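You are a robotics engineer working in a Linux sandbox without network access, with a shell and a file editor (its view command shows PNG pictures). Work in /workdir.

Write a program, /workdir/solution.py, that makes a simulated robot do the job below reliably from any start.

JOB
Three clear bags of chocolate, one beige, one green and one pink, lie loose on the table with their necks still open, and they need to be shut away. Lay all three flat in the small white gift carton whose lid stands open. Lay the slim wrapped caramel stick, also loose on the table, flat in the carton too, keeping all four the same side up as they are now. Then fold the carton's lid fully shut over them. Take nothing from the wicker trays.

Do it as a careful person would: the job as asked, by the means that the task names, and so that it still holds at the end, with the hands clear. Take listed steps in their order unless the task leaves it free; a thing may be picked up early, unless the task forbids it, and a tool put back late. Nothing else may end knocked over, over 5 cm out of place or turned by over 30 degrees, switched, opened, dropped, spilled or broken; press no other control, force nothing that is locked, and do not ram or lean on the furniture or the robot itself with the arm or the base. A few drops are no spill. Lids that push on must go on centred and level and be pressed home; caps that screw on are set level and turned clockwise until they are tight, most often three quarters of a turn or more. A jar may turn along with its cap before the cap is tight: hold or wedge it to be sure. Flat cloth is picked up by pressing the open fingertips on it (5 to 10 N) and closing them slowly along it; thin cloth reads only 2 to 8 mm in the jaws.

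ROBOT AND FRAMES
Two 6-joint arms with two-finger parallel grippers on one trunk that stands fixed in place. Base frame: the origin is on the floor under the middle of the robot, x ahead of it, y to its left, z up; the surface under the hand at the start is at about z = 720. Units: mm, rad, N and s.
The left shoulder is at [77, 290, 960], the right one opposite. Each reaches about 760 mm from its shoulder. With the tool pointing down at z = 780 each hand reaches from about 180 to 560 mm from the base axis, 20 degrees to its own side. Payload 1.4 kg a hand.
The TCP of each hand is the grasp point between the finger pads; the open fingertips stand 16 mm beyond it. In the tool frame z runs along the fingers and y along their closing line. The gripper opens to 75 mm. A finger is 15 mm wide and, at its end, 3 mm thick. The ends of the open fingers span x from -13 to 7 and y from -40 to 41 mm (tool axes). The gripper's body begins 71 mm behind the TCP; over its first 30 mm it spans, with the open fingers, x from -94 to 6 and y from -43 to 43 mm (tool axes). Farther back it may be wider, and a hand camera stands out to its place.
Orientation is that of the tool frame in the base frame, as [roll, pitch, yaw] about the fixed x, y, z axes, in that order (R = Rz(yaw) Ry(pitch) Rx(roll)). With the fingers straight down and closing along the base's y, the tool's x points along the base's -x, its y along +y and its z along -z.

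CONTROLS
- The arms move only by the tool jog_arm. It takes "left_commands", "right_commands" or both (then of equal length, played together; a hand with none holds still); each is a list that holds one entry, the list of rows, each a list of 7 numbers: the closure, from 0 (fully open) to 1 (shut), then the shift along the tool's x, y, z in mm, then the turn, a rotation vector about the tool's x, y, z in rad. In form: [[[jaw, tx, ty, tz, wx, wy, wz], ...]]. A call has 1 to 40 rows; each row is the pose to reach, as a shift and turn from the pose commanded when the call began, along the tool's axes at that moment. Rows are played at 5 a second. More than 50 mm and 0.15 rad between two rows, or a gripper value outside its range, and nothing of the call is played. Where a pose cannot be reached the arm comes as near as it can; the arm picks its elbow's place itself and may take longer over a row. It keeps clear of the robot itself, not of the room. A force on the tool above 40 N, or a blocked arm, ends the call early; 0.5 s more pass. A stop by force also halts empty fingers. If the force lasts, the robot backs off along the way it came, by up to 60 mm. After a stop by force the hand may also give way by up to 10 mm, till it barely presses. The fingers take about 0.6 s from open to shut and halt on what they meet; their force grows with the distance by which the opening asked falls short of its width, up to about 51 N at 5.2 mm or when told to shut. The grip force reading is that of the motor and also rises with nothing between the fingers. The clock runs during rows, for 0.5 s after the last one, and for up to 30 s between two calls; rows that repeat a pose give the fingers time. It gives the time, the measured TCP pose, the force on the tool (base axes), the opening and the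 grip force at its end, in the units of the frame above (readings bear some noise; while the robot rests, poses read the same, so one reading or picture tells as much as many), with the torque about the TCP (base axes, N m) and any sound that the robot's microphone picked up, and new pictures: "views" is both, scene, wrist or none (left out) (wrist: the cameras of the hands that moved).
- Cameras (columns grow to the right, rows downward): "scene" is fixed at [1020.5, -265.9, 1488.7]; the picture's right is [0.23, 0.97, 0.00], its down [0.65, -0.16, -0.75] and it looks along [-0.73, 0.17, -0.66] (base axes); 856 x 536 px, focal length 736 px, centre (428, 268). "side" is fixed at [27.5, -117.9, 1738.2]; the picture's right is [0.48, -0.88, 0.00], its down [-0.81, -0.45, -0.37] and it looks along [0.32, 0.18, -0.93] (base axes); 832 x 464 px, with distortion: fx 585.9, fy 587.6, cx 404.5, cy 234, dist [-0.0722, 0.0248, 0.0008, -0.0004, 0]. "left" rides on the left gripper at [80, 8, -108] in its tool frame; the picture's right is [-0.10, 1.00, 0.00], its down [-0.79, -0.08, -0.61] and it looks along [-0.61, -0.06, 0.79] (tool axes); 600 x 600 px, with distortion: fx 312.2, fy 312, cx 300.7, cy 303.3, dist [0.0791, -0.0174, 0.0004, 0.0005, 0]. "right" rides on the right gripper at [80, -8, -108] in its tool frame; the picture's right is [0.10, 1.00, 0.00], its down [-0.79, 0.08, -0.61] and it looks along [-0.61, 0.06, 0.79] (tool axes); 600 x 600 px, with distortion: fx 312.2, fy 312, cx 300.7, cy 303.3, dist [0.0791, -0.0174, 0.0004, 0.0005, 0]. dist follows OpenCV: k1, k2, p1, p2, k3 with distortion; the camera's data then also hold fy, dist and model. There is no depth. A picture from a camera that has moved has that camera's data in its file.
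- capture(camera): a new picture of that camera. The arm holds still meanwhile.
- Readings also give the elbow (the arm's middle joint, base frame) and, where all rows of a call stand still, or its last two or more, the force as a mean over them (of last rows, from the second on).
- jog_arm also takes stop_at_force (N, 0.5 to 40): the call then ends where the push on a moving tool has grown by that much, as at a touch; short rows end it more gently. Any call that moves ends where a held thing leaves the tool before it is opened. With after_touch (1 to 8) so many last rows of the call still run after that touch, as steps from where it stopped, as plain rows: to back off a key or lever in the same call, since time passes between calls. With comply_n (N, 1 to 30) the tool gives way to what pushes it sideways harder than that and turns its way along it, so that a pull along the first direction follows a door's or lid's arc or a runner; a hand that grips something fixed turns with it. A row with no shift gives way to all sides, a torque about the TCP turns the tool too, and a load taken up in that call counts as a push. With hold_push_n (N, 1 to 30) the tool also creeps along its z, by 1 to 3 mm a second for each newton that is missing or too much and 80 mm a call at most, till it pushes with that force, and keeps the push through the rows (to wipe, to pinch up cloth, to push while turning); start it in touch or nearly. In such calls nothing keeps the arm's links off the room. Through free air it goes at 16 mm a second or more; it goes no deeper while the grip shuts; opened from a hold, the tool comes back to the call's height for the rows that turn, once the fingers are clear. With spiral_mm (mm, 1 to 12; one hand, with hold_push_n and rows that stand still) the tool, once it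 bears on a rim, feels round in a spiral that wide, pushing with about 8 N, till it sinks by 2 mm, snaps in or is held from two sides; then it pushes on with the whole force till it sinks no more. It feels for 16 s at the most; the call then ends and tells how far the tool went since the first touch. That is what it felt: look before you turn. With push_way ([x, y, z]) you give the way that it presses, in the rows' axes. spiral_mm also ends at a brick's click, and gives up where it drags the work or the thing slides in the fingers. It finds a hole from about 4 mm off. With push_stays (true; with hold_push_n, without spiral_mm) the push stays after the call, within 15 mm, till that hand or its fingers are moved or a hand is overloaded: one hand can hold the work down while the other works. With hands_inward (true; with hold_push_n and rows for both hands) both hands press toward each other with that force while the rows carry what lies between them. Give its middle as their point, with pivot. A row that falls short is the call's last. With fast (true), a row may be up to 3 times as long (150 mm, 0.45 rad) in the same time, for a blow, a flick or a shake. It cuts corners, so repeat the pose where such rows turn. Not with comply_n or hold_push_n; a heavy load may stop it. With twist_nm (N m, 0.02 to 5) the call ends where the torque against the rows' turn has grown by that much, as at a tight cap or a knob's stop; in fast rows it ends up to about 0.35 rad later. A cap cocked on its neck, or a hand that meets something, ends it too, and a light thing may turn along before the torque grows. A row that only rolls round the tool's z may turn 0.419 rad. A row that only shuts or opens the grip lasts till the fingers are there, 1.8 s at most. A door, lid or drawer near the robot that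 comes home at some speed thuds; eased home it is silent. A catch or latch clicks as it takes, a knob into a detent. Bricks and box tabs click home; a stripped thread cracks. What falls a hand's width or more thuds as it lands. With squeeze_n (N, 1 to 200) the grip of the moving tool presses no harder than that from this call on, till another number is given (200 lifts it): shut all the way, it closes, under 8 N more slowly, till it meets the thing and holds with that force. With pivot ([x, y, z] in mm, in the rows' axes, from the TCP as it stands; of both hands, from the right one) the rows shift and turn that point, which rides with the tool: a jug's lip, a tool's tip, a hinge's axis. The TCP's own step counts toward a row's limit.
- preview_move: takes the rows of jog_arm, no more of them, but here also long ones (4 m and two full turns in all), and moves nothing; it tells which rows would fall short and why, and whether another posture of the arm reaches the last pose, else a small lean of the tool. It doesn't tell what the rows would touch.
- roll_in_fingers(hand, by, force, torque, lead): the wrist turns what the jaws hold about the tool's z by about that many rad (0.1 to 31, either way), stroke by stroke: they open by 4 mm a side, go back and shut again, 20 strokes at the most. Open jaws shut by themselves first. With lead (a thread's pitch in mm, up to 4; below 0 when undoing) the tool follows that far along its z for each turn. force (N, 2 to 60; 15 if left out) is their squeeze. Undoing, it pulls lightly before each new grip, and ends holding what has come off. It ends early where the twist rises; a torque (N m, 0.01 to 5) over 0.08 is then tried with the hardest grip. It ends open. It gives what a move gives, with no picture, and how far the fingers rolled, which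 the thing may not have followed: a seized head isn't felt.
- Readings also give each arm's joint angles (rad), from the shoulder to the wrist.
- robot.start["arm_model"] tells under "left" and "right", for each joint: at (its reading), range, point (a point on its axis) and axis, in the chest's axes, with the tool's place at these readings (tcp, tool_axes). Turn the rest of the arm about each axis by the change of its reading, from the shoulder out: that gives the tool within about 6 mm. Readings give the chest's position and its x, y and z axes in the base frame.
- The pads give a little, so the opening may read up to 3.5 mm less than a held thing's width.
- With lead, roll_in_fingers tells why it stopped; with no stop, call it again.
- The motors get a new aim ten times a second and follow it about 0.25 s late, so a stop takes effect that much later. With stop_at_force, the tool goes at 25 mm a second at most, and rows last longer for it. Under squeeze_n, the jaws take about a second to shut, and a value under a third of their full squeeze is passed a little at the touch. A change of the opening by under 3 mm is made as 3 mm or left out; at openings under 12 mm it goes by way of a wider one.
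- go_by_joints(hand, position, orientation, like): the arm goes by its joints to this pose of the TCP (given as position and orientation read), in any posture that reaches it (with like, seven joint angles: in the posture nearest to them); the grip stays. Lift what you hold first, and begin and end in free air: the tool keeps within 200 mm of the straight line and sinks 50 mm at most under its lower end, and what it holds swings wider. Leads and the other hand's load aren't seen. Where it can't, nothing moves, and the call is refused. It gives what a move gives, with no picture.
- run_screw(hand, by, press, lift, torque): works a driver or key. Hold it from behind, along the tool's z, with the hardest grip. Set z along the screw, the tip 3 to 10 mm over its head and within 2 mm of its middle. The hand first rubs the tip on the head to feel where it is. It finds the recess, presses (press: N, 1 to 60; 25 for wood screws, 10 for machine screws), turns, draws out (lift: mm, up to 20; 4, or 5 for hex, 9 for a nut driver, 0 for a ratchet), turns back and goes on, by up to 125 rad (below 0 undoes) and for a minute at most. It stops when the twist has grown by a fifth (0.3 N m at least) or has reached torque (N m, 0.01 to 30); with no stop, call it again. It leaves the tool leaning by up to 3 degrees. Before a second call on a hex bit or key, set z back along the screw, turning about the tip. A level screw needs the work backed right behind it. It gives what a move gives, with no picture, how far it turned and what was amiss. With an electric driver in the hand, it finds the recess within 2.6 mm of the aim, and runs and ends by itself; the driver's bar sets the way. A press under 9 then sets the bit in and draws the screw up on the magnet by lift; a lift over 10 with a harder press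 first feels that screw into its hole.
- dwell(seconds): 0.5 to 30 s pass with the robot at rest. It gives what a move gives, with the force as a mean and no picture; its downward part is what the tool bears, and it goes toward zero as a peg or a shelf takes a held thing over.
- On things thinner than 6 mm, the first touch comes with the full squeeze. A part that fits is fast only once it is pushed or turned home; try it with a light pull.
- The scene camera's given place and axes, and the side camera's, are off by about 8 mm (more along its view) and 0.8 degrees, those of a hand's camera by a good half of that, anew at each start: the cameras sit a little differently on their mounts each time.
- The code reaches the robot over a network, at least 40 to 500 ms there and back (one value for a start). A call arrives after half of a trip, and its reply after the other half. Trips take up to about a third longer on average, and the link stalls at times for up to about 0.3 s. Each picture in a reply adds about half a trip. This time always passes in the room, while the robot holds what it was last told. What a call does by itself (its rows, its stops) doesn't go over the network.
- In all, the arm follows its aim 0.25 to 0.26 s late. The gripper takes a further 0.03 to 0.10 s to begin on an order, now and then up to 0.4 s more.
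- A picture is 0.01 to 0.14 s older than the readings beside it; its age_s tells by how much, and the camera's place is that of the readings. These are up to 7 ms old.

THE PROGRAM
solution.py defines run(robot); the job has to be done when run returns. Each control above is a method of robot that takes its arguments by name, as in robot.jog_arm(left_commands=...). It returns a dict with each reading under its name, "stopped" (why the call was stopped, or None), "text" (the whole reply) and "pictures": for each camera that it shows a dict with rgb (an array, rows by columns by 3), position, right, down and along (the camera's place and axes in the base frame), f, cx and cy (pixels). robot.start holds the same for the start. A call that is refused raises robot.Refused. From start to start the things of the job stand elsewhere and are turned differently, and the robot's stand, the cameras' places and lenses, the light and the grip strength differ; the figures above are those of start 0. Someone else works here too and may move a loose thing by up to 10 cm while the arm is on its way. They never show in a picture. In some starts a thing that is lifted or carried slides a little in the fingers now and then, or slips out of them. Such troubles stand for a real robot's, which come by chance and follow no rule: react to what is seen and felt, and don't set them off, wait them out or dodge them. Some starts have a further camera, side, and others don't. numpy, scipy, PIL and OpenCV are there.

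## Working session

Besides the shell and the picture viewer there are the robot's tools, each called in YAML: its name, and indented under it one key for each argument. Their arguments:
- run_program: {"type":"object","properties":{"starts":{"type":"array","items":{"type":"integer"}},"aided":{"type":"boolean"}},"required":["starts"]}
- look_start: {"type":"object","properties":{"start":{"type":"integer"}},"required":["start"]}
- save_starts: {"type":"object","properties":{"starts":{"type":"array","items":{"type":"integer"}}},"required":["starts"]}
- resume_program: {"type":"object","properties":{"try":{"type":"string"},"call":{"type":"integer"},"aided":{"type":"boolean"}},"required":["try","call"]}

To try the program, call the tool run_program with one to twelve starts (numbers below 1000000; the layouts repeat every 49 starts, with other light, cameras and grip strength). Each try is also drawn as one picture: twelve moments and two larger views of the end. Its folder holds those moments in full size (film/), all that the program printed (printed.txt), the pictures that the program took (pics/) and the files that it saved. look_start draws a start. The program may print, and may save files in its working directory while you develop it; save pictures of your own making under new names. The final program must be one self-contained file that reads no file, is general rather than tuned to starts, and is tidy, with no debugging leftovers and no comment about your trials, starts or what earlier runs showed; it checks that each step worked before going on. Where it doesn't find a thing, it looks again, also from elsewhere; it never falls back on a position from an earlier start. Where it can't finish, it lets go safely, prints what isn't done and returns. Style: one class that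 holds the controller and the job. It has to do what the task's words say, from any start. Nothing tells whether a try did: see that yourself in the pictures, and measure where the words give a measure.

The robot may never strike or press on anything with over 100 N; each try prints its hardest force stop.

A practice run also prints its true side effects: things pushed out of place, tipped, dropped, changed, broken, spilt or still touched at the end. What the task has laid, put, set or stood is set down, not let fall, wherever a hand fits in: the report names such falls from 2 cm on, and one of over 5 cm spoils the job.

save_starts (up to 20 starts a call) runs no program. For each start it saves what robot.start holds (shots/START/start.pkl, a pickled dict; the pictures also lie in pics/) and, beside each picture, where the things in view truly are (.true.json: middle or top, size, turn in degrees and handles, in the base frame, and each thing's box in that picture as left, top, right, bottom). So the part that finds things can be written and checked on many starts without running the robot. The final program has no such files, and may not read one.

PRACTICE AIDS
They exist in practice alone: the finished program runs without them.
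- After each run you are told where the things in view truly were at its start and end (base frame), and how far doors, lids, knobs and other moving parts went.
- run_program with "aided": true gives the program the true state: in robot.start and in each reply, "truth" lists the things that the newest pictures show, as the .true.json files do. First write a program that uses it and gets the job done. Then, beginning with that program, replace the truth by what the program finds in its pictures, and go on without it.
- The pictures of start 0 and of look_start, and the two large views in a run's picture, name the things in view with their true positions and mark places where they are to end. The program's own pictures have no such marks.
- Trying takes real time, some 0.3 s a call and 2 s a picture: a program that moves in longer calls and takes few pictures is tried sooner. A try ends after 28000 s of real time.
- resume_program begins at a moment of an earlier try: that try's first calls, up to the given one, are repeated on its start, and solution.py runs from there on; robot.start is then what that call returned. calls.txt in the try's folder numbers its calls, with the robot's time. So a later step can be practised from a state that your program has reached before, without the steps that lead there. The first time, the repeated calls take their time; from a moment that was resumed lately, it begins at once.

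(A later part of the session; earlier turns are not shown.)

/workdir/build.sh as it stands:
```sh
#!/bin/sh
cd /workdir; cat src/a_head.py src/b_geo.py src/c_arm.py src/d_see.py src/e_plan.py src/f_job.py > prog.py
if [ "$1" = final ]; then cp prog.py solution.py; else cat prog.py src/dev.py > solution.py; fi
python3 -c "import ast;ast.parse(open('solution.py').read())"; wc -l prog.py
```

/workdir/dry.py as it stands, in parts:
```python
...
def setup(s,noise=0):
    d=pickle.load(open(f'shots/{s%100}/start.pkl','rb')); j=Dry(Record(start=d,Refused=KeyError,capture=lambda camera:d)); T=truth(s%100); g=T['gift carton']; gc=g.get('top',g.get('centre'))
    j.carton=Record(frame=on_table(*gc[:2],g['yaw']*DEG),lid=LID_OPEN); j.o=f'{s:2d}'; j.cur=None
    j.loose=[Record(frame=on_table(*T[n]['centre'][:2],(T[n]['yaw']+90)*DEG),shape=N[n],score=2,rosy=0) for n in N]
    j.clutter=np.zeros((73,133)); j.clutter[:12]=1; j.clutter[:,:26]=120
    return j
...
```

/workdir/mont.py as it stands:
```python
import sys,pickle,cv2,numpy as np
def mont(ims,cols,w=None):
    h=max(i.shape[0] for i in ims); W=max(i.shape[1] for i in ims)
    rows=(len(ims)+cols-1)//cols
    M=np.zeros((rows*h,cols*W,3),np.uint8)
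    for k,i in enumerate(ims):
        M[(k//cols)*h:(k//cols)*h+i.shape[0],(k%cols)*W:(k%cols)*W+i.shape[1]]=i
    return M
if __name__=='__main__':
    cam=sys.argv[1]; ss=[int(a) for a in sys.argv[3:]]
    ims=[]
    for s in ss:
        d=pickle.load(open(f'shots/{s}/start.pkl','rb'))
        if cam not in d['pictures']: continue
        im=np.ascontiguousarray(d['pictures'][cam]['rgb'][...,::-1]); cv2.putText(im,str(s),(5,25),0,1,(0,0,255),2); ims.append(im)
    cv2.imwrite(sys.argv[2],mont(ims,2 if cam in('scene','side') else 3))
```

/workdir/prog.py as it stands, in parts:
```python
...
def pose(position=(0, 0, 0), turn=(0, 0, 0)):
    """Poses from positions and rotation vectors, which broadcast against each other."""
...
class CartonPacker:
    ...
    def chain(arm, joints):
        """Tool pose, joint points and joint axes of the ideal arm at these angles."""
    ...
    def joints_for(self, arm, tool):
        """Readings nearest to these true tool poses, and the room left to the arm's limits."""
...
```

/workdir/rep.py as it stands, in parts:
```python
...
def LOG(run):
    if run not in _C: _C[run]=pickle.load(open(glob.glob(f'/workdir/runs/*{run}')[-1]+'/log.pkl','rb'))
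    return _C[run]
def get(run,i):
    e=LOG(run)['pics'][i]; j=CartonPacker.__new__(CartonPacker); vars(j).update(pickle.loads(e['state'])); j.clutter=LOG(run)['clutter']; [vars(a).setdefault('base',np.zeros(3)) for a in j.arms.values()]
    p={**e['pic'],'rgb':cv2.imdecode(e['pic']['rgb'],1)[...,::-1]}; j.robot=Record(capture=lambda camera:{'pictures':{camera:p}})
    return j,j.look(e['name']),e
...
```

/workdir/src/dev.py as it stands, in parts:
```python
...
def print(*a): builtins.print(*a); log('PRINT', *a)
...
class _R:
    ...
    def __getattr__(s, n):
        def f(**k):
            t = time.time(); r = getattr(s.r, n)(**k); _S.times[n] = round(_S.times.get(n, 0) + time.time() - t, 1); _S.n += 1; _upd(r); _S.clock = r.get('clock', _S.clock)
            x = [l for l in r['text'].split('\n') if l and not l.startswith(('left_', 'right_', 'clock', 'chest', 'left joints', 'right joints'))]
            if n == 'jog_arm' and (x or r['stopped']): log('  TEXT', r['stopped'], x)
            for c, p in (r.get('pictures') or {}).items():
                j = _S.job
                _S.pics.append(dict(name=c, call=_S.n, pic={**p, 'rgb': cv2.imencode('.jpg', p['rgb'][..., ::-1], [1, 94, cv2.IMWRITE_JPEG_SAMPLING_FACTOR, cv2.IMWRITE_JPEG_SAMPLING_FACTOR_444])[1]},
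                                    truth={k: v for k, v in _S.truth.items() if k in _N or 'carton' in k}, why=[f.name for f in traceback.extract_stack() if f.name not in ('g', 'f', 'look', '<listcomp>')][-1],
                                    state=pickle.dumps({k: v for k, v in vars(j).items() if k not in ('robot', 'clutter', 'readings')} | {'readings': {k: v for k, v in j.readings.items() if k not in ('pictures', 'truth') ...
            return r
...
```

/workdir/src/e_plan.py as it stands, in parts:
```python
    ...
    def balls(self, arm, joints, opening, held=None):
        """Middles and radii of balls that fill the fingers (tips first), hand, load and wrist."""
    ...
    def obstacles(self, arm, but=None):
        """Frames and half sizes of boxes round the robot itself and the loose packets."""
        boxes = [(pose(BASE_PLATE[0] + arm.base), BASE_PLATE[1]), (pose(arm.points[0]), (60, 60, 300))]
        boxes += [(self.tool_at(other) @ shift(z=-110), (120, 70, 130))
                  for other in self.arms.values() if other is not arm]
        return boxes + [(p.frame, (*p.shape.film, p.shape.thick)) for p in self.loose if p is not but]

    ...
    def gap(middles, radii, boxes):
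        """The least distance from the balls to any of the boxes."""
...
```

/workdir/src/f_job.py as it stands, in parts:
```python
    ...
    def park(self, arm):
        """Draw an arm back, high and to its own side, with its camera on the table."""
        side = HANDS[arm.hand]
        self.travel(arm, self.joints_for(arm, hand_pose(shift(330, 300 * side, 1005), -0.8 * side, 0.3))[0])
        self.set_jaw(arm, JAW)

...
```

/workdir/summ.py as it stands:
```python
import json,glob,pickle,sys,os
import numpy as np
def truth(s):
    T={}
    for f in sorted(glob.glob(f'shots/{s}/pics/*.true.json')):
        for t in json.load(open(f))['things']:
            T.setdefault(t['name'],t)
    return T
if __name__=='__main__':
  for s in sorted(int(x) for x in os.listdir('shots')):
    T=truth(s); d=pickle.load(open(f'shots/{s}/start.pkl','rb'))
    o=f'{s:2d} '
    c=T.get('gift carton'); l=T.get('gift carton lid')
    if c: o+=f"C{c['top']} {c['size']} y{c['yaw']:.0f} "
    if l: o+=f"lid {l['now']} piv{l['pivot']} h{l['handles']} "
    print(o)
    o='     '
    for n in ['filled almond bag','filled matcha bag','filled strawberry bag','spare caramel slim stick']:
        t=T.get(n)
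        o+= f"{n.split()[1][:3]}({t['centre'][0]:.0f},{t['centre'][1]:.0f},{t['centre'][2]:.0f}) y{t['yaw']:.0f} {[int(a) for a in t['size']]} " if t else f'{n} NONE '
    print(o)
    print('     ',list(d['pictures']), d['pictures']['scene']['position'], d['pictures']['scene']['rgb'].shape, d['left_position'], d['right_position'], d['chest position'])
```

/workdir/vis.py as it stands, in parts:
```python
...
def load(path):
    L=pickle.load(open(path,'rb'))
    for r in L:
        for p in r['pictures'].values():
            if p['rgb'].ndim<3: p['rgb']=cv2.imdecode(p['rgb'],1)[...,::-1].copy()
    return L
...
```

View /workdir/start0/pics/000_scene.png

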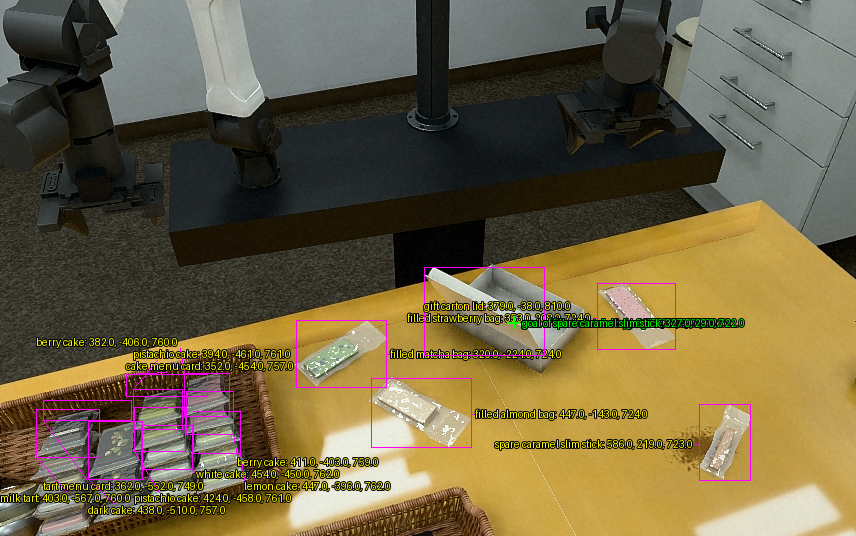

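```bash
cd /workdir && ./build.sh && cat > t14.py <<'E'
from rep import *
import re,collections
a,out=pickle.load(open('runs/011_start0/prev.pkl','rb'))
print(collections.Counter(re.sub(r'[-\d.]+','#',t)[:260] for _,_,t in out).most_common(8))
print(out[0][2])
E
python3 t14.py
```

```text
1280 prog.py
[("left hand would fall short: row # (row #: the arm would meet the robot's body; short by # mm and # rad; no clear posture reaches the last pose from here)", 227), ("left hand would fall short: row # (row #: the arm would meet the robot's body; short by # mm and # rad; no clear posture reaches the last pose from here; it does with the tool turned by [#, #, #] rad about the base axes)", 108), ('every row is in reach', 20), ('left hand would fall short: row # (row #: joint # at its end (# is at the shoulder); short by # mm and # rad; no clear posture reaches the last pose from here)', 2), ('left hand would fall short: row # (row #: joint # at its end (# is at the shoulder); short by # mm and # rad; no clear posture reaches the last pose from here; it does with the tool turned by [#, #, #] rad about the base axes)', 1)]
left hand would fall short: row 2 (row 2: the arm would meet the robot's body; short by 48.0 mm and 0.0 rad; no clear posture reaches the last pose from here)
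```

```bash
cd /workdir && cat > t14.py <<'E'
from rep import *
import re,collections,dry
a,out=pickle.load(open('runs/011_start0/prev.pkl','rb'))
j=dry.setup(0); j.loose=[]; j.park(j.arms['right']); a=j.arms['left']
D=[]
for A,B,t in out:
    m=re.search(r"row 2: the arm would meet the robot's body; short by ([\d.]+)",t)
    if m and 'row 1' not in t:
        d=(A-B)[:3,3]; T=pose(d/norm(d)*float(m[1]))@B; q=j.joints_for(a,T)[0]; D.append((T,q))
Q=np.array([q for T,q in D]); T=np.array([T for T,q in D])
pickle.dump((Q,T),open('/tmp/bd.pkl','wb'))
m,r=j.balls(a,Q,70.); ob=j.obstacles(a); g0=j.gap(m,r,ob[:1]); g1=j.gap(m,r,ob[1:2])
g=np.minimum(g0,g1); print(len(g),np.percentile(g,[0,5,25,50,75,90,95,100])); print(a.points)
for i in np.argsort(-g)[:45]:
    pts=j.chain(a,Q[i])[1]; hd=norm((m[i]-a.points[0])[:,:2],axis=1)-r; k=hd.argmin()
    print(Q[i],T[i,:3,3].round(),f'plate{g0[i]:.0f} sh{g1[i]:.0f} rad{hd.min():.0f} ball{k} z{m[i,k,2]:.0f}')
E
python3 t14.py
```

```text
Traceback (most recent call last):
  File "/workdir/t14.py", line 4, in <module>
    j=dry.setup(0); j.loose=[]; j.park(j.arms['right']); a=j.arms['left']
                                ~~~~~~^^^^^^^^^^^^^^^^^
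  File "<string>", line 930, in park
  File "<string>", line 350, in travel
  File "/workdir/dry.py", line 18, in route
    s.nt=0; r=super().route(a,g); s.o+=f' [{s.nt}:{s.lack:.0f}]' if s.nt>3 else ''
              ~~~~~~~~~~~~~^^^^^
  File "<string>", line 785, in route
  File "/workdir/dry.py", line 16, in toll
    c,l=super().toll(a,w); s.nt+=1; s.lack=l[c.argmin()]; return c,l
        ~~~~~~~~~~~~^^^^^
  File "<string>", line 768, in toll
  File "<string>", line 748, in intrusion
IndexError: too many indices for array: array is 2-dimensional, but 3 were indexed
```

```bash
cd /workdir && python3 - <<'E'
s=open('dry.py').read()
s=s.replace("j.clutter=np.zeros((73,133)); j.clutter[:12]=1; j.clutter[:,:26]=120","""h=np.zeros((73,133)); h[:12]=1; h[:,:26]=120
    j.clutter=10*np.array([cv2.distanceTransform(np.uint8(h<=20*l),cv2.DIST_L2,5).clip(0,99)-cv2.distanceTransform(np.uint8(h>20*l),cv2.DIST_L2,5) for l in range(15)])
    if os.path.exists(f'/workdir/clut/{s}.pkl'): j.clutter=pickle.load(open(f'/workdir/clut/{s}.pkl','rb')); j.o+='*'""")
open('dry.py','w').write(s)
E
mkdir -p clut; python3 t14.py
```

```text
335 [-46.   -34.   -11.43  -1.46   4.9    7.57   9.16  14.91]
[[  59.81  299.92  919.2 ]
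 [  77.11  289.82  960.1 ]
 [ 133.32  257.24 1216.  ]
 [ 349.76  131.6  1247.9 ]
 [ 383.97  111.72 1174.  ]
 [ 349.76  131.3  1138.6 ]]
[ 0.93  0.47  2.12  0.49  1.38 -1.51] [268.  42. 773.] plate15 sh148 rad231 ball34 z1071
[ 0.86  0.17  2.37  0.79  2.01 -1.16] [269. 221. 850.] plate13 sh79 rad163 ball34 z1102
[-0.5  -0.03  2.63  0.49  1.42  1.8 ] [278. 343. 814.] plate13 sh27 rad103 ball34 z1099
[ 0.97  0.54  2.16  0.85  2.06 -0.95] [269. 186. 812.] plate12 sh109 rad193 ball13 z843
[-0.52  0.18  2.58  0.42  1.53  1.77] [270. 363. 776.] plate12 sh56 rad135 ball34 z1076
[-0.67  0.03  2.5   1.15  1.11  0.6 ] [180. 273. 893.] plate13 sh12 rad73 ball12 z919
[-0.4   0.25  2.74  0.09  1.47  1.57] [262. 320. 747.] plate11 sh47 rad119 ball34 z1052
[ 0.38  0.32  2.63  0.18  1.11 -1.52] [241. 191. 739.] plate11 sh70 rad143 ball34 z1051
[ 0.11  0.22  2.61  0.47  1.06 -1.75] [232. 238. 764.] plate11 sh62 rad132 ball17 z823
[ 0.95  0.52  2.18  0.42  1.54 -1.  ] [255.  82. 750.] plate11 sh146 rad229 ball34 z1051
[-0.3  -0.1   2.66  0.53  1.47  1.75] [263. 300. 815.] plate11 sh23 rad89 ball34 z1101
[-0.25 -0.08  2.71  0.47  1.47  1.51] [249. 287. 805.] plate10 sh22 rad86 ball34 z1095
[ 0.6   0.23  2.65  0.34  1.96 -1.25] [258. 287. 785.] plate10 sh50 rad131 ball34 z1062
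[-0.66  0.27  2.59  0.3   1.39  1.63] [275. 375. 765.] plate10 sh62 rad145 ball34 z1061
[-0.1   0.07  2.73  0.35  1.23 -1.88] [247. 302. 767.] plate10 sh40 rad101 ball34 z1076
[-0.66  0.43  2.49  0.49  1.22  1.08] [245. 326. 769.] plate9 sh65 rad138 ball16 z823
[ 0.13  0.02  2.65  0.52  1.8  -1.1 ] [226. 355. 806.] plate9 sh46 rad107 ball34 z1090
[ 0.01  0.23  2.68  0.35  1.21 -1.71] [230. 280. 748.] plate9 sh57 rad122 ball17 z809
[ 1.08  0.52  2.08  0.75  2.03 -1.01] [279. 118. 812.] plate9 sh150 rad235 ball17 z858
[-0.67  0.13  2.61  0.42  1.23  1.39] [270. 345. 803.] plate9 sh42 rad126 ball34 z1080
[-0.61  0.08  2.61  0.47  1.33  1.23] [255. 340. 803.] plate9 sh38 rad120 ball34 z1087
[-0.27 -0.07  2.65  0.57  1.45  1.58] [248. 287. 812.] plate9 sh30 rad94 ball34 z1100
[-0.4  -0.06  2.53  1.12  1.17  0.8 ] [171. 245. 889.] plate12 sh9 rad73 ball16 z937
[-0.25 -0.12  2.68  0.59  1.21  1.46] [243. 245. 834.] plate9 sh20 rad83 ball34 z1101
[-0.18  0.03  2.67  0.44  1.49 -1.31] [225. 359. 784.] plate9 sh42 rad104 ball34 z1086
[-0.32  0.07  2.6   0.54  1.81  1.56] [238. 355. 788.] plate8 sh52 rad120 ball34 z1090
[ 1.01  0.68  1.97  0.79  1.72 -0.73] [241. 116. 761.] plate8 sh137 rad221 ball1 z754
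[0.27 0.23 2.7  0.21 1.41 1.65] [226. 182. 759.] plate8 sh57 rad123 ball34 z1058
[ 0.83  0.54  2.25  0.77  1.89 -0.49] [227. 223. 786.] plate8 sh68 rad146 ball1 z775
[-0.17  0.38  2.67  0.21  1.31  1.  ] [221. 249. 746.] plate8 sh56 rad117 ball16 z799
[-0.19  0.3   2.61  0.49  1.1   1.15] [221. 217. 794.] plate8 sh56 rad121 ball18 z827
[ 0.8   0.53  2.29  0.69  1.86 -0.5 ] [226. 228. 775.] plate8 sh66 rad142 ball31 z912
[ 0.59  0.43  2.38  0.85  2.   -0.59] [219. 304. 818.] plate8 sh56 rad117 ball5 z817
[-0.2   0.36  2.66  0.31  1.27  1.27] [223. 242. 757.] plate8 sh56 rad117 ball18 z803
[ 0.82  0.18  2.36  0.6   1.31 -1.67] [236. 110. 806.] plate8 sh80 rad165 ball34 z1102
[-0.52  0.31  2.52  0.57  1.27  0.71] [222. 305. 787.] plate7 sh56 rad121 ball4 z785
[ 0.71  0.32  2.35  0.66  1.63 -0.43] [217. 203. 791.] plate7 sh55 rad123 ball31 z918
[ 0.32  0.48  2.55  0.42  1.94 -0.96] [218. 346. 758.] plate7 sh56 rad116 ball17 z810
[-0.34 -0.16  2.7   0.41  1.74  0.68] [227. 361. 807.] plate7 sh9 rad76 ball34 z1103
[ 0.96  0.6   2.15  0.66  1.82 -0.86] [250. 155. 762.] plate7 sh113 rad198 ball1 z753
[0.64 0.35 2.57 0.26 1.69 1.89] [228. 148. 738.] plate7 sh72 rad155 ball34 z1050
[ 0.15  0.13  2.82  0.04  1.06 -1.22] [232. 228. 754.] plate7 sh33 rad94 ball34 z1062
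[ 0.47 -0.01  2.61  0.46  1.51 -0.43] [219. 228. 801.] plate7 sh24 rad84 ball31 z906
[ 0.8   0.31  2.41  0.37  1.39 -0.86] [229. 131. 768.] plate7 sh90 rad175 ball34 z1072
[-0.12  0.15  2.83  0.06  1.51 -1.58] [235. 356. 747.] plate7 sh34 rad95 ball34 z1058
```

```bash
cd /workdir && grep -n "TEXT" runs/010_*/out.txt runs/009_*/out.txt | cut -c1-330; cat > t15.py <<'E'
from rep import *
import dry
Q,T=pickle.load(open('/tmp/bd.pkl','rb'))
j=dry.setup(0); j.loose=[]; j.park(j.arms['right']); a=j.arms['left']
m,r=j.balls(a,Q,70.); ob=j.obstacles(a)
G=np.array([j.gap(m[:,[k]],r[[k]],ob[:1]) for k in range(len(r))]).T; g1=j.gap(m,r,ob[1:2])
g=G.min(1); k=G.argmin(1)
for b in np.unique(k):
    s=(k==b)&(g<g1); 
    if s.any(): print(b,s.sum(),np.percentile(g[s],[0,25,50,75,100]))
s=g1<g; print('sh',s.sum(),np.percentile(g1[s],[0,25,50,75,100]),np.percentile(g[s],[0,25,50,75,100]))
E
python3 t15.py
```

```text
runs/010_start18/out.txt:15:[40]   TEXT None ["left hand out of reach, approached as far as the arm can: row 11 (row 11: the arm would meet the robot's body; short by 13.0 mm and 0.0 rad)"]
runs/010_start18/out.txt:17:[42]   TEXT None ["left hand out of reach, approached as far as the arm can: row 1 (row 1: the arm would meet the robot's body; short by 4.0 mm and 0.017 rad)"]
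runs/010_start18/out.txt:18:[43]   TEXT None ["left hand out of reach, approached as far as the arm can: row 1 (row 1: the arm would meet the robot's body; short by 4.0 mm and 0.0 rad)"]
runs/010_start18/out.txt:19:[44]   TEXT None ["left hand out of reach, approached as far as the arm can: row 1 (row 1: the arm would meet the robot's body; short by 4.0 mm and 0.0 rad)"]
runs/010_start18/out.txt:108:[208]   TEXT stopped in row 5 (left hand): the held thing left the tool; the commanded pose is now the measured one ['stopped in row 5 (left hand): the held thing left the tool; the commanded pose is now the measured one']
runs/010_start20/out.txt:4:[12]   TEXT None ["left hand out of reach, approached as far as the arm can: row 38 (row 38: the arm would meet the robot's body; short by 6.0 mm and 0.087 rad)"]
runs/010_start20/out.txt:65:[130]   TEXT stopped in row 7 (right hand): the force on the tool passed its limit at 55 N (the readings are from after the stop); the commanded pose is now the measured one ['stops so far: 1, the hardest at 55 N', 'stopped in row 7 (right hand): the force on the tool passed its limit at 55 N (the rea
runs/010_start20/out.txt:67:[131]   TEXT None ['stops so far: 1, the hardest at 55 N']
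runs/010_start20/out.txt:68:[132]   TEXT None ['stops so far: 1, the hardest at 55 N']
runs/010_start20/out.txt:69:[133]   TEXT None ['stops so far: 1, the hardest at 55 N']
runs/010_start20/out.txt:73:[138]   TEXT None ['stops so far: 1, the hardest at 55 N']
runs/010_start20/out.txt:76:[140]   TEXT None ['stops so far: 1, the hardest at 55 N']
runs/010_start20/out.txt:78:[142]   TEXT None ['stops so far: 1, the hardest at 55 N']
runs/010_start20/out.txt:79:[143]   TEXT None ['stops so far: 1, the hardest at 55 N']
runs/010_start20/out.txt:80:[144]   TEXT None ['stops so far: 1, the hardest at 55 N']
runs/010_start20/out.txt:82:[145]   TEXT None ['stops so far: 1, the hardest at 55 N']
runs/010_start20/out.txt:84:[146]   TEXT None ['stops so far: 1, the hardest at 55 N']
runs/010_start20/out.txt:85:[147]   TEXT None ['stops so far: 1, the hardest at 55 N']
runs/010_start20/out.txt:87:[149]   TEXT None ['stops so far: 1, the hardest at 55 N']
runs/010_start20/out.txt:88:[150]   TEXT None ['stops so far: 1, the hardest at 55 N']
runs/010_start20/out.txt:89:[151]   TEXT None ['stops so far: 1, the hardest at 55 N']
runs/010_start20/out.txt:90:[152]   TEXT None ['stops so far: 1, the hardest at 55 N']
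runs/010_start20/out.txt:92:[153]   TEXT None ['stops so far: 1, the hardest at 55 N']
runs/010_start20/out.txt:93:[154]   TEXT None ['stops so far: 1, the hardest at 55 N']
runs/010_start20/out.txt:94:[155]   TEXT None ['stops so far: 1, the hardest at 55 N']
runs/010_start20/out.txt:96:[156]   TEXT None ['stops so far: 1, the hardest at 55 N']
runs/010_start20/out.txt:97:[157]   TEXT None ['stops so far: 1, the hardest at 55 N']
runs/010_start20/out.txt:98:[158]   TEXT None ['stops so far: 1, the hardest at 55 N']
runs/010_start20/out.txt:99:[159]   TEXT None ['stops so far: 1, the hardest at 55 N']
runs/010_start20/out.txt:100:[160]   TEXT None ['stops so far: 1, the hardest at 55 N']
runs/010_start20/out.txt:104:[165]   TEXT None ['stops so far: 1, the hardest at 55 N']
runs/010_start20/out.txt:107:[167]   TEXT None ['stops so far: 1, the hardest at 55 N']
runs/010_start20/out.txt:108:[168]   TEXT None ['stops so far: 1, the hardest at 55 N']
runs/010_start20/out.txt:110:[170]   TEXT None ['stops so far: 1, the hardest at 55 N']
runs/010_start20/out.txt:111:[171]   TEXT None ['stops so far: 1, the hardest at 55 N']
runs/010_start20/out.txt:112:[172]   TEXT None ['stops so far: 1, the hardest at 55 N']
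runs/010_start20/out.txt:114:[173]   TEXT None ['stops so far: 1, the hardest at 55 N']
runs/010_start20/out.txt:116:[174]   TEXT None ['stops so far: 1, the hardest at 55 N']
runs/010_start20/out.txt:118:[175]   TEXT None ['stops so far: 1, the hardest at 55 N']
runs/010_start20/out.txt:119:[176]   TEXT None ['stops so far: 1, the hardest at 55 N']
runs/010_start20/out.txt:121:[178]   TEXT None ['stops so far: 1, the hardest at 55 N']
runs/010_start20/out.txt:122:[179]   TEXT None ['stops so far: 1, the hardest at 55 N']
runs/010_start20/out.txt:125:[181]   TEXT None ['stops so far: 1, the hardest at 55 N']
runs/010_start20/out.txt:126:[182]   TEXT None ['stops so far: 1, the hardest at 55 N']
runs/010_start20/out.txt:127:[183]   TEXT None ['stops so far: 1, the hardest at 55 N']
runs/010_start20/out.txt:128:[184]   TEXT None ['stops so far: 1, the hardest at 55 N']
runs/010_start20/out.txt:130:[185]   TEXT None ['stops so far: 1, the hardest at 55 N']
runs/010_start20/out.txt:131:[186]   TEXT None ['stops so far: 1, the hardest at 55 N']
runs/010_start20/out.txt:132:[187]   TEXT None ['stops so far: 1, the hardest at 55 N']
runs/010_start20/out.txt:133:[188]   TEXT None ['stops so far: 1, the hardest at 55 N']
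runs/010_start20/out.txt:137:[190]   TEXT None ['stops so far: 1, the hardest at 55 N']
runs/010_start20/out.txt:141:[195]   TEXT None ['stops so far: 1, the hardest at 55 N']
runs/010_start20/out.txt:142:[196]   TEXT None ['stops so far: 1, the hardest at 55 N']
runs/010_start20/out.txt:145:[198]   TEXT None ['stops so far: 1, the hardest at 55 N']
runs/010_start20/out.txt:146:[199]   TEXT None ['stops so far: 1, the hardest at 55 N']
runs/010_start20/out.txt:147:[200]   TEXT None ['stops so far: 1, the hardest at 55 N']
runs/010_start20/out.txt:149:[202]   TEXT None ['stops so far: 1, the hardest at 55 N']
runs/010_start20/out.txt:150:[203]   TEXT None ['stops so far: 1, the hardest at 55 N']
runs/010_start20/out.txt:151:[204]   TEXT None ['stops so far: 1, the hardest at 55 N']
runs/010_start20/out.txt:152:[205]   TEXT None ['stops so far: 1, the hardest at 55 N']
runs/010_start20/out.txt:154:[206]   TEXT None ['stops so far: 1, the hardest at 55 N']
runs/010_start20/out.txt:156:[207]   TEXT None ['stops so far: 1, the hardest at 55 N']
runs/010_start20/out.txt:157:[208]   TEXT None ['stops so far: 1, the hardest at 55 N']
runs/010_start20/out.txt:159:[210]   TEXT None ['stops so far: 1, the hardest at 55 N']
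runs/010_start20/out.txt:160:[211]   TEXT None ['stops so far: 1, the hardest at 55 N']
runs/010_start20/out.txt:163:[213]   TEXT None ['stops so far: 1, the hardest at 55 N']
runs/010_start20/out.txt:164:[214]   TEXT None ['stops so far: 1, the hardest at 55 N']
runs/010_start20/out.txt:165:[215]   TEXT None ['stops so far: 1, the hardest at 55 N']
runs/010_start20/out.txt:166:[216]   TEXT None ['stops so far: 1, the hardest at 55 N']
runs/010_start20/out.txt:167:[217]   TEXT None ['stops so far: 1, the hardest at 55 N']
runs/010_start20/out.txt:168:[218]   TEXT None ['stops so far: 1, the hardest at 55 N']
runs/010_start20/out.txt:169:[219]   TEXT None ['stops so far: 1, the hardest at 55 N']
runs/010_start20/out.txt:171:[220]   TEXT None ['stops so far: 1, the hardest at 55 N']
runs/010_start20/out.txt:173:[221]   TEXT None ['stops so far: 1, the hardest at 55 N']
runs/010_start20/out.txt:174:[222]   TEXT None ['stops so far: 1, the hardest at 55 N']
runs/010_start20/out.txt:175:[223]   TEXT None ['stops so far: 1, the hardest at 55 N']
runs/010_start20/out.txt:176:[224]   TEXT None ['stops so far: 1, the hardest at 55 N']
runs/010_start20/out.txt:180:[226]   TEXT None ['stops so far: 1, the hardest at 55 N']
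runs/010_start20/out.txt:184:[231]   TEXT None ['stops so far: 1, the hardest at 55 N']
runs/010_start20/out.txt:186:[232]   TEXT None ['stops so far: 1, the hardest at 55 N']
runs/010_start20/out.txt:187:[233]   TEXT None ['stops so far: 1, the hardest at 55 N']
runs/010_start20/out.txt:188:[234]   TEXT None ['stops so far: 1, the hardest at 55 N']
runs/010_start20/out.txt:189:[235]   TEXT None ['heard: thud', 'stops so far: 1, the hardest at 55 N']
runs/010_start20/out.txt:191:[236]   TEXT None ['stops so far: 1, the hardest at 55 N']
runs/010_start20/out.txt:192:[237]   TEXT None ['stops so far: 1, the hardest at 55 N']
runs/010_start20/out.txt:193:[238]   TEXT None ['stops so far: 1, the hardest at 55 N']
runs/010_start20/out.txt:198:[240]   TEXT None ['stops so far: 1, the hardest at 55 N']
runs/010_start20/out.txt:199:[241]   TEXT None ['stops so far: 1, the hardest at 55 N']
runs/010_start28/out.txt:4:[26]   TEXT None ["right hand out of reach, approached as far as the arm can: row 18 (row 18: the arm would meet the robot's body; short by 4.0 mm and 0.017 rad)"]
runs/010_start28/out.txt:85:[170]   TEXT None ['heard: thud']
runs/010_start4/out.txt:112:[212]   TEXT None ['heard: thud']
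runs/010_start7/out.txt:99:[212]   TEXT None ['heard: thud']
runs/009_start1/out.txt:19:[48]   TEXT stopped in row 31 (right hand): the held thing left the tool; the commanded pose is now the measured one ['stopped in row 31 (right hand): the held thing left the tool; the commanded pose is now the measured one']
runs/009_start18/out.txt:3:[16]   TEXT None ["left hand out of reach, approached as far as the arm can: row 20 (row 20: the arm would meet the robot's body; short by 11.0 mm and 0.087 rad)", 'the left forearm leant on something, up to 12 N']
runs/009_start18/out.txt:4:[18]   TEXT None ['the left forearm leant on something, up to 11 N']
runs/009_start2/out.txt:83:[198]   TEXT None ['heard: thud']
runs/009_start3/out.txt:3:[24]   TEXT None ["right hand out of reach, approached as far as the arm can: row 24 (row 24: the arm would meet the robot's body; short by 11.0 mm and 0.122 rad)", 'the right forearm leant on something, up to 4 N']
runs/009_start3/out.txt:72:[171]   TEXT None ['heard: thud']
0 19 [-3.88 -2.63 -1.07  0.4   3.87]
1 11 [-4.   -2.36 -1.49 -0.74  1.53]
2 3 [-4.   -3.64 -3.27 -2.78 -2.28]
3 3 [-4.   -3.09 -2.19 -1.7  -1.21]
4 11 [-4.88 -4.57 -3.82  1.6   4.96]
5 12 [-3.34 -2.02 -0.61  3.06  7.48]
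6 4 [-4.5  -4.2  -3.61 -2.98 -2.58]
7 1 [-2.17 -2.17 -2.17 -2.17 -2.17]
8 6 [-7.27 -2.11  0.2   1.21  3.11]
9 4 [-3.01 -0.91 -0.02  0.79  2.65]
10 1 [-0.56 -0.56 -0.56 -0.56 -0.56]
11 4 [-1.29 -0.86 -0.34  0.36  1.36]
12 11 [-6.1  -0.57  2.07  2.53  3.49]
13 4 [-0.01  1.96  3.65  5.41  7.59]
14 4 [0.22 1.96 2.89 3.7  5.07]
15 4 [-2.23  0.96  2.79  4.56  7.57]
16 27 [2.62 4.64 5.83 6.92 8.09]
17 16 [4.79 5.95 7.05 7.53 9.18]
18 2 [4.74 4.92 5.09 5.26 5.43]
19 2 [6.18 6.24 6.3  6.36 6.42]
20 17 [-5.07  6.51  8.92 10.45 12.99]
21 20 [ 4.86  6.49  7.87 10.59 14.91]
25 3 [-2.62 -1.6  -0.57  4.28  9.12]
27 3 [-20.    -6.59   6.81   8.42  10.02]
30 1 [-14.83 -14.83 -14.83 -14.83 -14.83]
31 38 [-18.44 -12.71  -7.86  -0.51   5.2 ]
sh 104 [-46.   -34.   -23.34  -7.    11.58] [-14.11   0.32   8.14  23.24  84.26]
```

```bash
cd /workdir && sed -i "s/'right joints'))\]/'right joints', 'stops so far'))]/" src/dev.py && cat > t15.py <<'E'
from rep import *
for run,n in (('010_start20',12),('010_start28',26),('009_start18',16),('009_start3',24)):
    M=LOG(run).get('moves')
    if not M: 
        for i,e in enumerate(LOG(run)['pics']):
            if e['call']==n+1: j,v,e=get(run,i); print(run,v.joints)
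        continue
    for e in M:
        if e['n'] in (n-1,n-2): print(run,e['n'],e['hand'],e['here'],'\n',e['W'],e['got'])
j,v,e=get('010_start20',3); print(j.arms['left'].limits)
E
python3 t15.py
```

```text
010_start20 11 left [ 0.97  0.38  1.31  1.35  1.83 -1.92] 
 [[ 0.97  0.38  1.31  1.35  1.83 -1.92]
 [ 1.12  0.37  1.4   1.36  1.94 -1.25]
 [ 1.58  0.32  1.65  1.41  2.28  0.76]
 [ 1.73  0.31  1.74  1.43  2.4   1.43]
 [ 1.73  0.31  1.74  1.43  2.4   1.43]] [1.68 0.31 1.71 1.42 2.36 1.22]
010_start28 25 right [0.67 0.05 1.59 1.15 1.2  0.28] 
 [[0.67 0.05 1.59 1.14 1.2  0.28]
 [0.87 0.12 1.53 1.2  1.4  0.37]
 [1.47 0.34 1.35 1.35 2.03 0.66]
 [1.67 0.41 1.29 1.4  2.24 0.76]
 [1.67 0.41 1.29 1.4  2.24 0.76]] [1.65 0.4  1.3  1.39 2.23 0.73]
009_start18 15 left [ 0.64 -0.17  2.39  0.3   1.26  0.33] 
 [[ 0.64 -0.23  2.25  0.5   1.26  0.33]
 [ 1.31 -0.01  2.05  0.95  1.83  0.88]
 [ 1.99  0.21  1.84  1.41  2.4   1.43]
 [ 1.99  0.21  1.84  1.41  2.4   1.43]] [1.64 0.09 1.95 1.19 2.12 1.16]
009_start3 23 right [ 1.18 -0.07  2.    0.68  1.65 -1.93] 
 [[ 1.18 -0.07  2.01  0.68  1.65 -1.93]
 [ 1.54 -0.22  2.2   0.72  2.02 -0.71]
 [ 1.91 -0.37  2.39  0.75  2.4   0.52]
 [ 1.91 -0.37  2.39  0.75  2.4   0.52]] [ 1.72 -0.3   2.3   0.73  2.22 -0.07]
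[[-2.58 -1.54  0.03 -1.54  0.03 -2.06]
 [ 3.02  2.06  3.05  1.54  3.11  2.06]]
```

```bash
cd /workdir && grep -v "stops so far: 1, the hardest at 55 N'\]$" runs/010_start20/out.txt | sed -n 56,72p | cut -c1-200; grep -h "lower" runs/010_*/out.txt | sed 's/ rot\[[^]]*\]//' | awk '{printf "%s  ", $0; if (NR%3==0) print ""}' | sed 's/lower //g; s/  */ /g'
```

```text
[117] count_in True [-2.2  7.7 12.5]/90.3 carton ERR [ 0.4 -2.   0. ]/-0.3
[117] attempt pack True clock318.1 real487 cpu82
[122] track_carton [388.6  34.1 720. ]/-81.2 lid121.0 ERR [-0.1 -0.4  0. ]/-0.2
[122] note_packets p47 car 2.19 [574. 309.] | bag 2.08 [ 198. -234.]
[122] plan_grip 6.1 right p-30 s20 l0 a-28 w75 RELAY [ 340. -180.  720.]/135.0
[124] fit_packet p48 refind o0.34 s0.72 r0.04 c0.00 t1.02 moved[ 3. -1.  0.]/0.0 ERR almond [2.3 2.3 0. ]/-1.0 sz8 tilt0
[124] plan_grip 6.5 right p-30 s20 l0 a-28 w75 RELAY [ 280. -180.  720.]/135.0
[126] fit_packet p49 refind o0.40 s0.64 r0.05 c0.00 t1.00 moved[-3.   0.1  0. ]/-1.5 ERR almond [-0.7  2.5  0. ]/-2.5 sz8 tilt0
[129] slide miss[-0.3  0.9  5.6]
[130]   TEXT stopped in row 7 (right hand): the force on the tool passed its limit at 55 N (the readings are from after the stop); the commanded pose is now the measured one ['stops so far: 1, the har
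[130] PRINT Setback: the right arm was stopped: stopped in row 7 (right hand): the force on the tool passed its limit at 55 N (the readings are from after the stop); the commanded pose is now the meas
[137] track_carton [388.7  34.  720. ]/-81.3 lid121.0 ERR [-0.1 -0.3  0. ]/-0.3
[137] note_packets p53 car 2.20 [574. 309.] | bag 2.09 [ 198. -234.]
[137] plan_grip 7.0 right p-30 s20 l0 a-28 w75 RELAY [ 340. -180.  720.]/135.0
[139] fit_packet p54 refind o0.36 s0.75 r0.04 c0.00 t1.05 moved[ 4. -1.  0.]/0.0 ERR almond [3.3 2.3 0. ]/-1.0 sz8 tilt0
[139] plan_grip 7.7 right p-30 s20 l0 a-28 w75 RELAY [ 280. -180.  720.]/135.0
[141] fit_packet p55 refind o0.48 s0.62 r0.05 c0.00 t1.02 moved[0.9 1.1 0. ]/3.0 ERR almond [4.2 3.3 0. ]/2.0 sz8 tilt0
[46] h2.6 d[ 0.2 -0.6] F[-2.0, 1.5, 8.1] [60] h3.7 d[ 2.4 -1.2] F[-3.8, 3.1, 3.8] [77] h1.0 d[-2.3 0.7] F[-3.1, 0.2, 19.7] 
[90] h1.2 d[-0.3 2.6] F[3.5, 2.8, 1.4] [107] h-0.1 d[-1. -0.2] F[0.2, 0.0, 6.6] [118] h0.0 d[-0.2 1.8] F[2.4, 2.7, 3.3] 
[135] h13.8 d[ 2.3 -0.9] F[-0.8, 2.4, 8.1] [148] h11.8 d[ 4. -0.4] F[-11.3, 1.6, 7.5] [161] h14.5 d[ 8.4 -4.3] F[-9.5, 2.0, 7.1] 
[175] h12.5 d[11.9 -1.3] F[3.6, -0.8, 3.5] [191] h16.6 d[ 2.1 -0. ] F[-5.9, 2.4, 9.1] [57] h1.9 d[-0.8 -0.9] F[-0.9, 2.2, 17.8] 
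[67] h1.8 d[-1.1 -1.1] F[-4.0, 4.8, 5.7] [83] h5.4 d[1.6 1.2] F[2.2, -1.2, 10.3] [95] h9.6 d[1.2 3.1] F[-3.6, -5.2, 6.4] 
[111] h1.5 d[-0.7 -1.1] F[-1.8, 2.6, 18.1] [130] h2.8 d[0.7 1.5] F[-0.6, 0.1, 11.6] [140] h1.3 d[ 0.9 -2. ] F[-2.1, 5.1, 4.3] 
[172] h5.5 d[0.3 0.8] F[-3.2, 7.3, 5.9] [186] h0.2 d[-0.1 -1.1] F[-5.3, 5.0, 5.7] [203] h-0.2 d[-0.4 -0.6] F[-3.7, 0.4, 5.8] 
[223] h-6.0 d[-1.2 -2.6] F[2.9, 0.3, 0.3] [242] h-7.6 d[-1.2 0.7] F[-3.9, 2.2, 2.2] [261] h-5.3 d[0.2 0.3] F[-0.3, -0.1, 1.5] 
[280] h-5.3 d[-0.9 -0. ] F[-1.0, 1.0, 1.7] [56] h4.3 d[ 0.2 -0.9] F[0.5, 0.6, 15.9] [68] h2.0 d[1.3 0.6] F[-2.9, 2.6, 5.5] 
[85] h1.0 d[-0.2 -1.1] F[-9.3, 0.9, 23.7] [102] h-0.1 d[2. 0.8] F[-1.8, 0.3, 12.0] [112] h0.6 d[0.3 2. ] F[-2.7, -1.7, 3.6] 
[144] h5.1 d[1.7 2.1] F[1.1, -2.0, 11.0] [155] h5.6 d[-0.9 0.6] F[-2.7, -0.3, 7.7] [173] h0.4 d[-0.2 -1.3] F[-4.0, -1.5, 15.5] 
[184] h0.9 d[1.2 2.1] F[-0.2, 0.0, 5.5] [205] h-1.0 d[-0.8 -0.2] F[-4.6, -0.7, 3.1] [220] h0.4 d[ 1.5 -2.8] F[0.6, -0.5, 2.5] 
[235] h2.3 d[0.8 0.6] F[-0.3, -0.8, 6.7] [45] h4.1 d[ 0.1 -2. ] F[0.0, 4.1, 5.2] [56] h1.5 d[-2.2 0.9] F[-6.5, 1.7, 14.6] 
[74] h4.1 d[-2.5 2.9] F[-0.7, 2.1, 5.0] [87] h1.9 d[ 2.1 -0.2] F[-2.3, 0.6, 5.7] [116] h3.1 d[2.4 0.1] F[-0.5, -0.9, 11.3] 
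[126] h1.0 d[ 0.9 -0.6] F[-3.1, 1.6, 4.4] [144] h-1.2 d[-1. -0.5] F[0.1, 1.0, 5.2] [155] h-4.0 d[1.3 0. ] F[-1.7, 1.1, 12.5] 
[170] h0.6 d[ 0.1 -0. ] F[-1.0, 0.0, 14.3] [46] h1.6 d[ 0.9 -1. ] F[-2.3, 0.5, 12.0] [57] h1.8 d[0.2 0.7] F[-1.5, 2.7, 6.1] 
[74] h0.3 d[ 0.4 -0.2] F[-5.1, -6.0, 26.4] [94] h0.3 d[-1.1 -1.5] F[-4.4, 0.6, 24.5] [105] h0.9 d[-1. 0.5] F[-1.4, -2.2, 6.1] 
[134] h1.1 d[0.1 0.4] F[0.1, -2.7, 5.5] [148] h0.8 d[-1. -2.1] F[-2.9, -3.3, 5.0] [167] h0.8 d[-0.7 1.9] F[-2.6, -0.1, 6.3] 
[181] h0.4 d[0.9 0.7] F[-1.6, 1.8, 4.6] [212] h0.8 d[-0.3 -0.5] F[-0.5, 1.4, 7.0] [40] h3.1 d[-0.9 -0.6] F[-3.1, 0.9, 10.2] 
[50] h3.4 d[4.7 1.6] F[-0.3, 0.2, 4.2] [67] h1.3 d[ 3.2 -0.1] F[-8.1, -0.5, 5.4] [83] h2.3 d[1.4 2.9] F[1.4, -1.7, 5.1] 
[101] h0.3 d[ 2.4 -0.7] F[-1.9, 0.7, 7.1] [110] h1.3 d[ 0.2 -0.3] F[-2.8, 3.6, 6.1] [128] h5.6 d[-1.4 -0.4] F[-2.6, -2.9, 10.2] 
[139] h1.9 d[0. 3.2] F[-4.8, -3.2, 4.5] [158] h-0.3 d[ 1.7 -1.2] F[-4.3, 0.4, 3.5] [167] h0.5 d[-0.4 -0.2] F[-2.4, 1.1, 13.8] 
[183] h7.7 d[-0.2 3.5] F[-3.2, -8.6, 9.3] [197] h2.9 d[3.3 3.2] F[-1.3, -1.6, 3.2] [212] h3.3 d[4.8 2.7] F[-6.8, -5.3, 4.6] 
```

```bash
cd /workdir && sed -i "s/j.clutter=LOG(run)\['clutter'\]/j.clutter=LOG(run)['clutter']; j.random=np.random.default_rng(0)/" rep.py && python3 rep.py 010_start20 45 48 49 51 54 55; grep -v "stops so far: 1, the hardest at 55 N'\]$" runs/010_start20/out.txt | sed -n 73,78p | cut -c1-200
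```

```text
[144] lower h5.1 d[1.7 2.1] rot[-0.1  0.7  0.2] F[1.1, -2.0, 11.0]
[145] set_jaw w43.4
[148] fit_packet p56 pick o0.50 s0.50 r0.05 c1.00 t1.49 moved[9. 0. 0.]/0.0 ERR almond [0.5 2.3 9.3]/-0.3 sz8 tilt2
[152] slide miss[-2.3  0.8 -0.9]
[155] lower h5.6 d[-0.9  0.6] rot[ 0.2  1.1 -0.1] F[-2.7, -0.3, 7.7]
[164] track_carton [388.7  34.1 720. ]/-81.2 lid121.0 ERR [-0.2 -0.3  0. ]/-0.2
```

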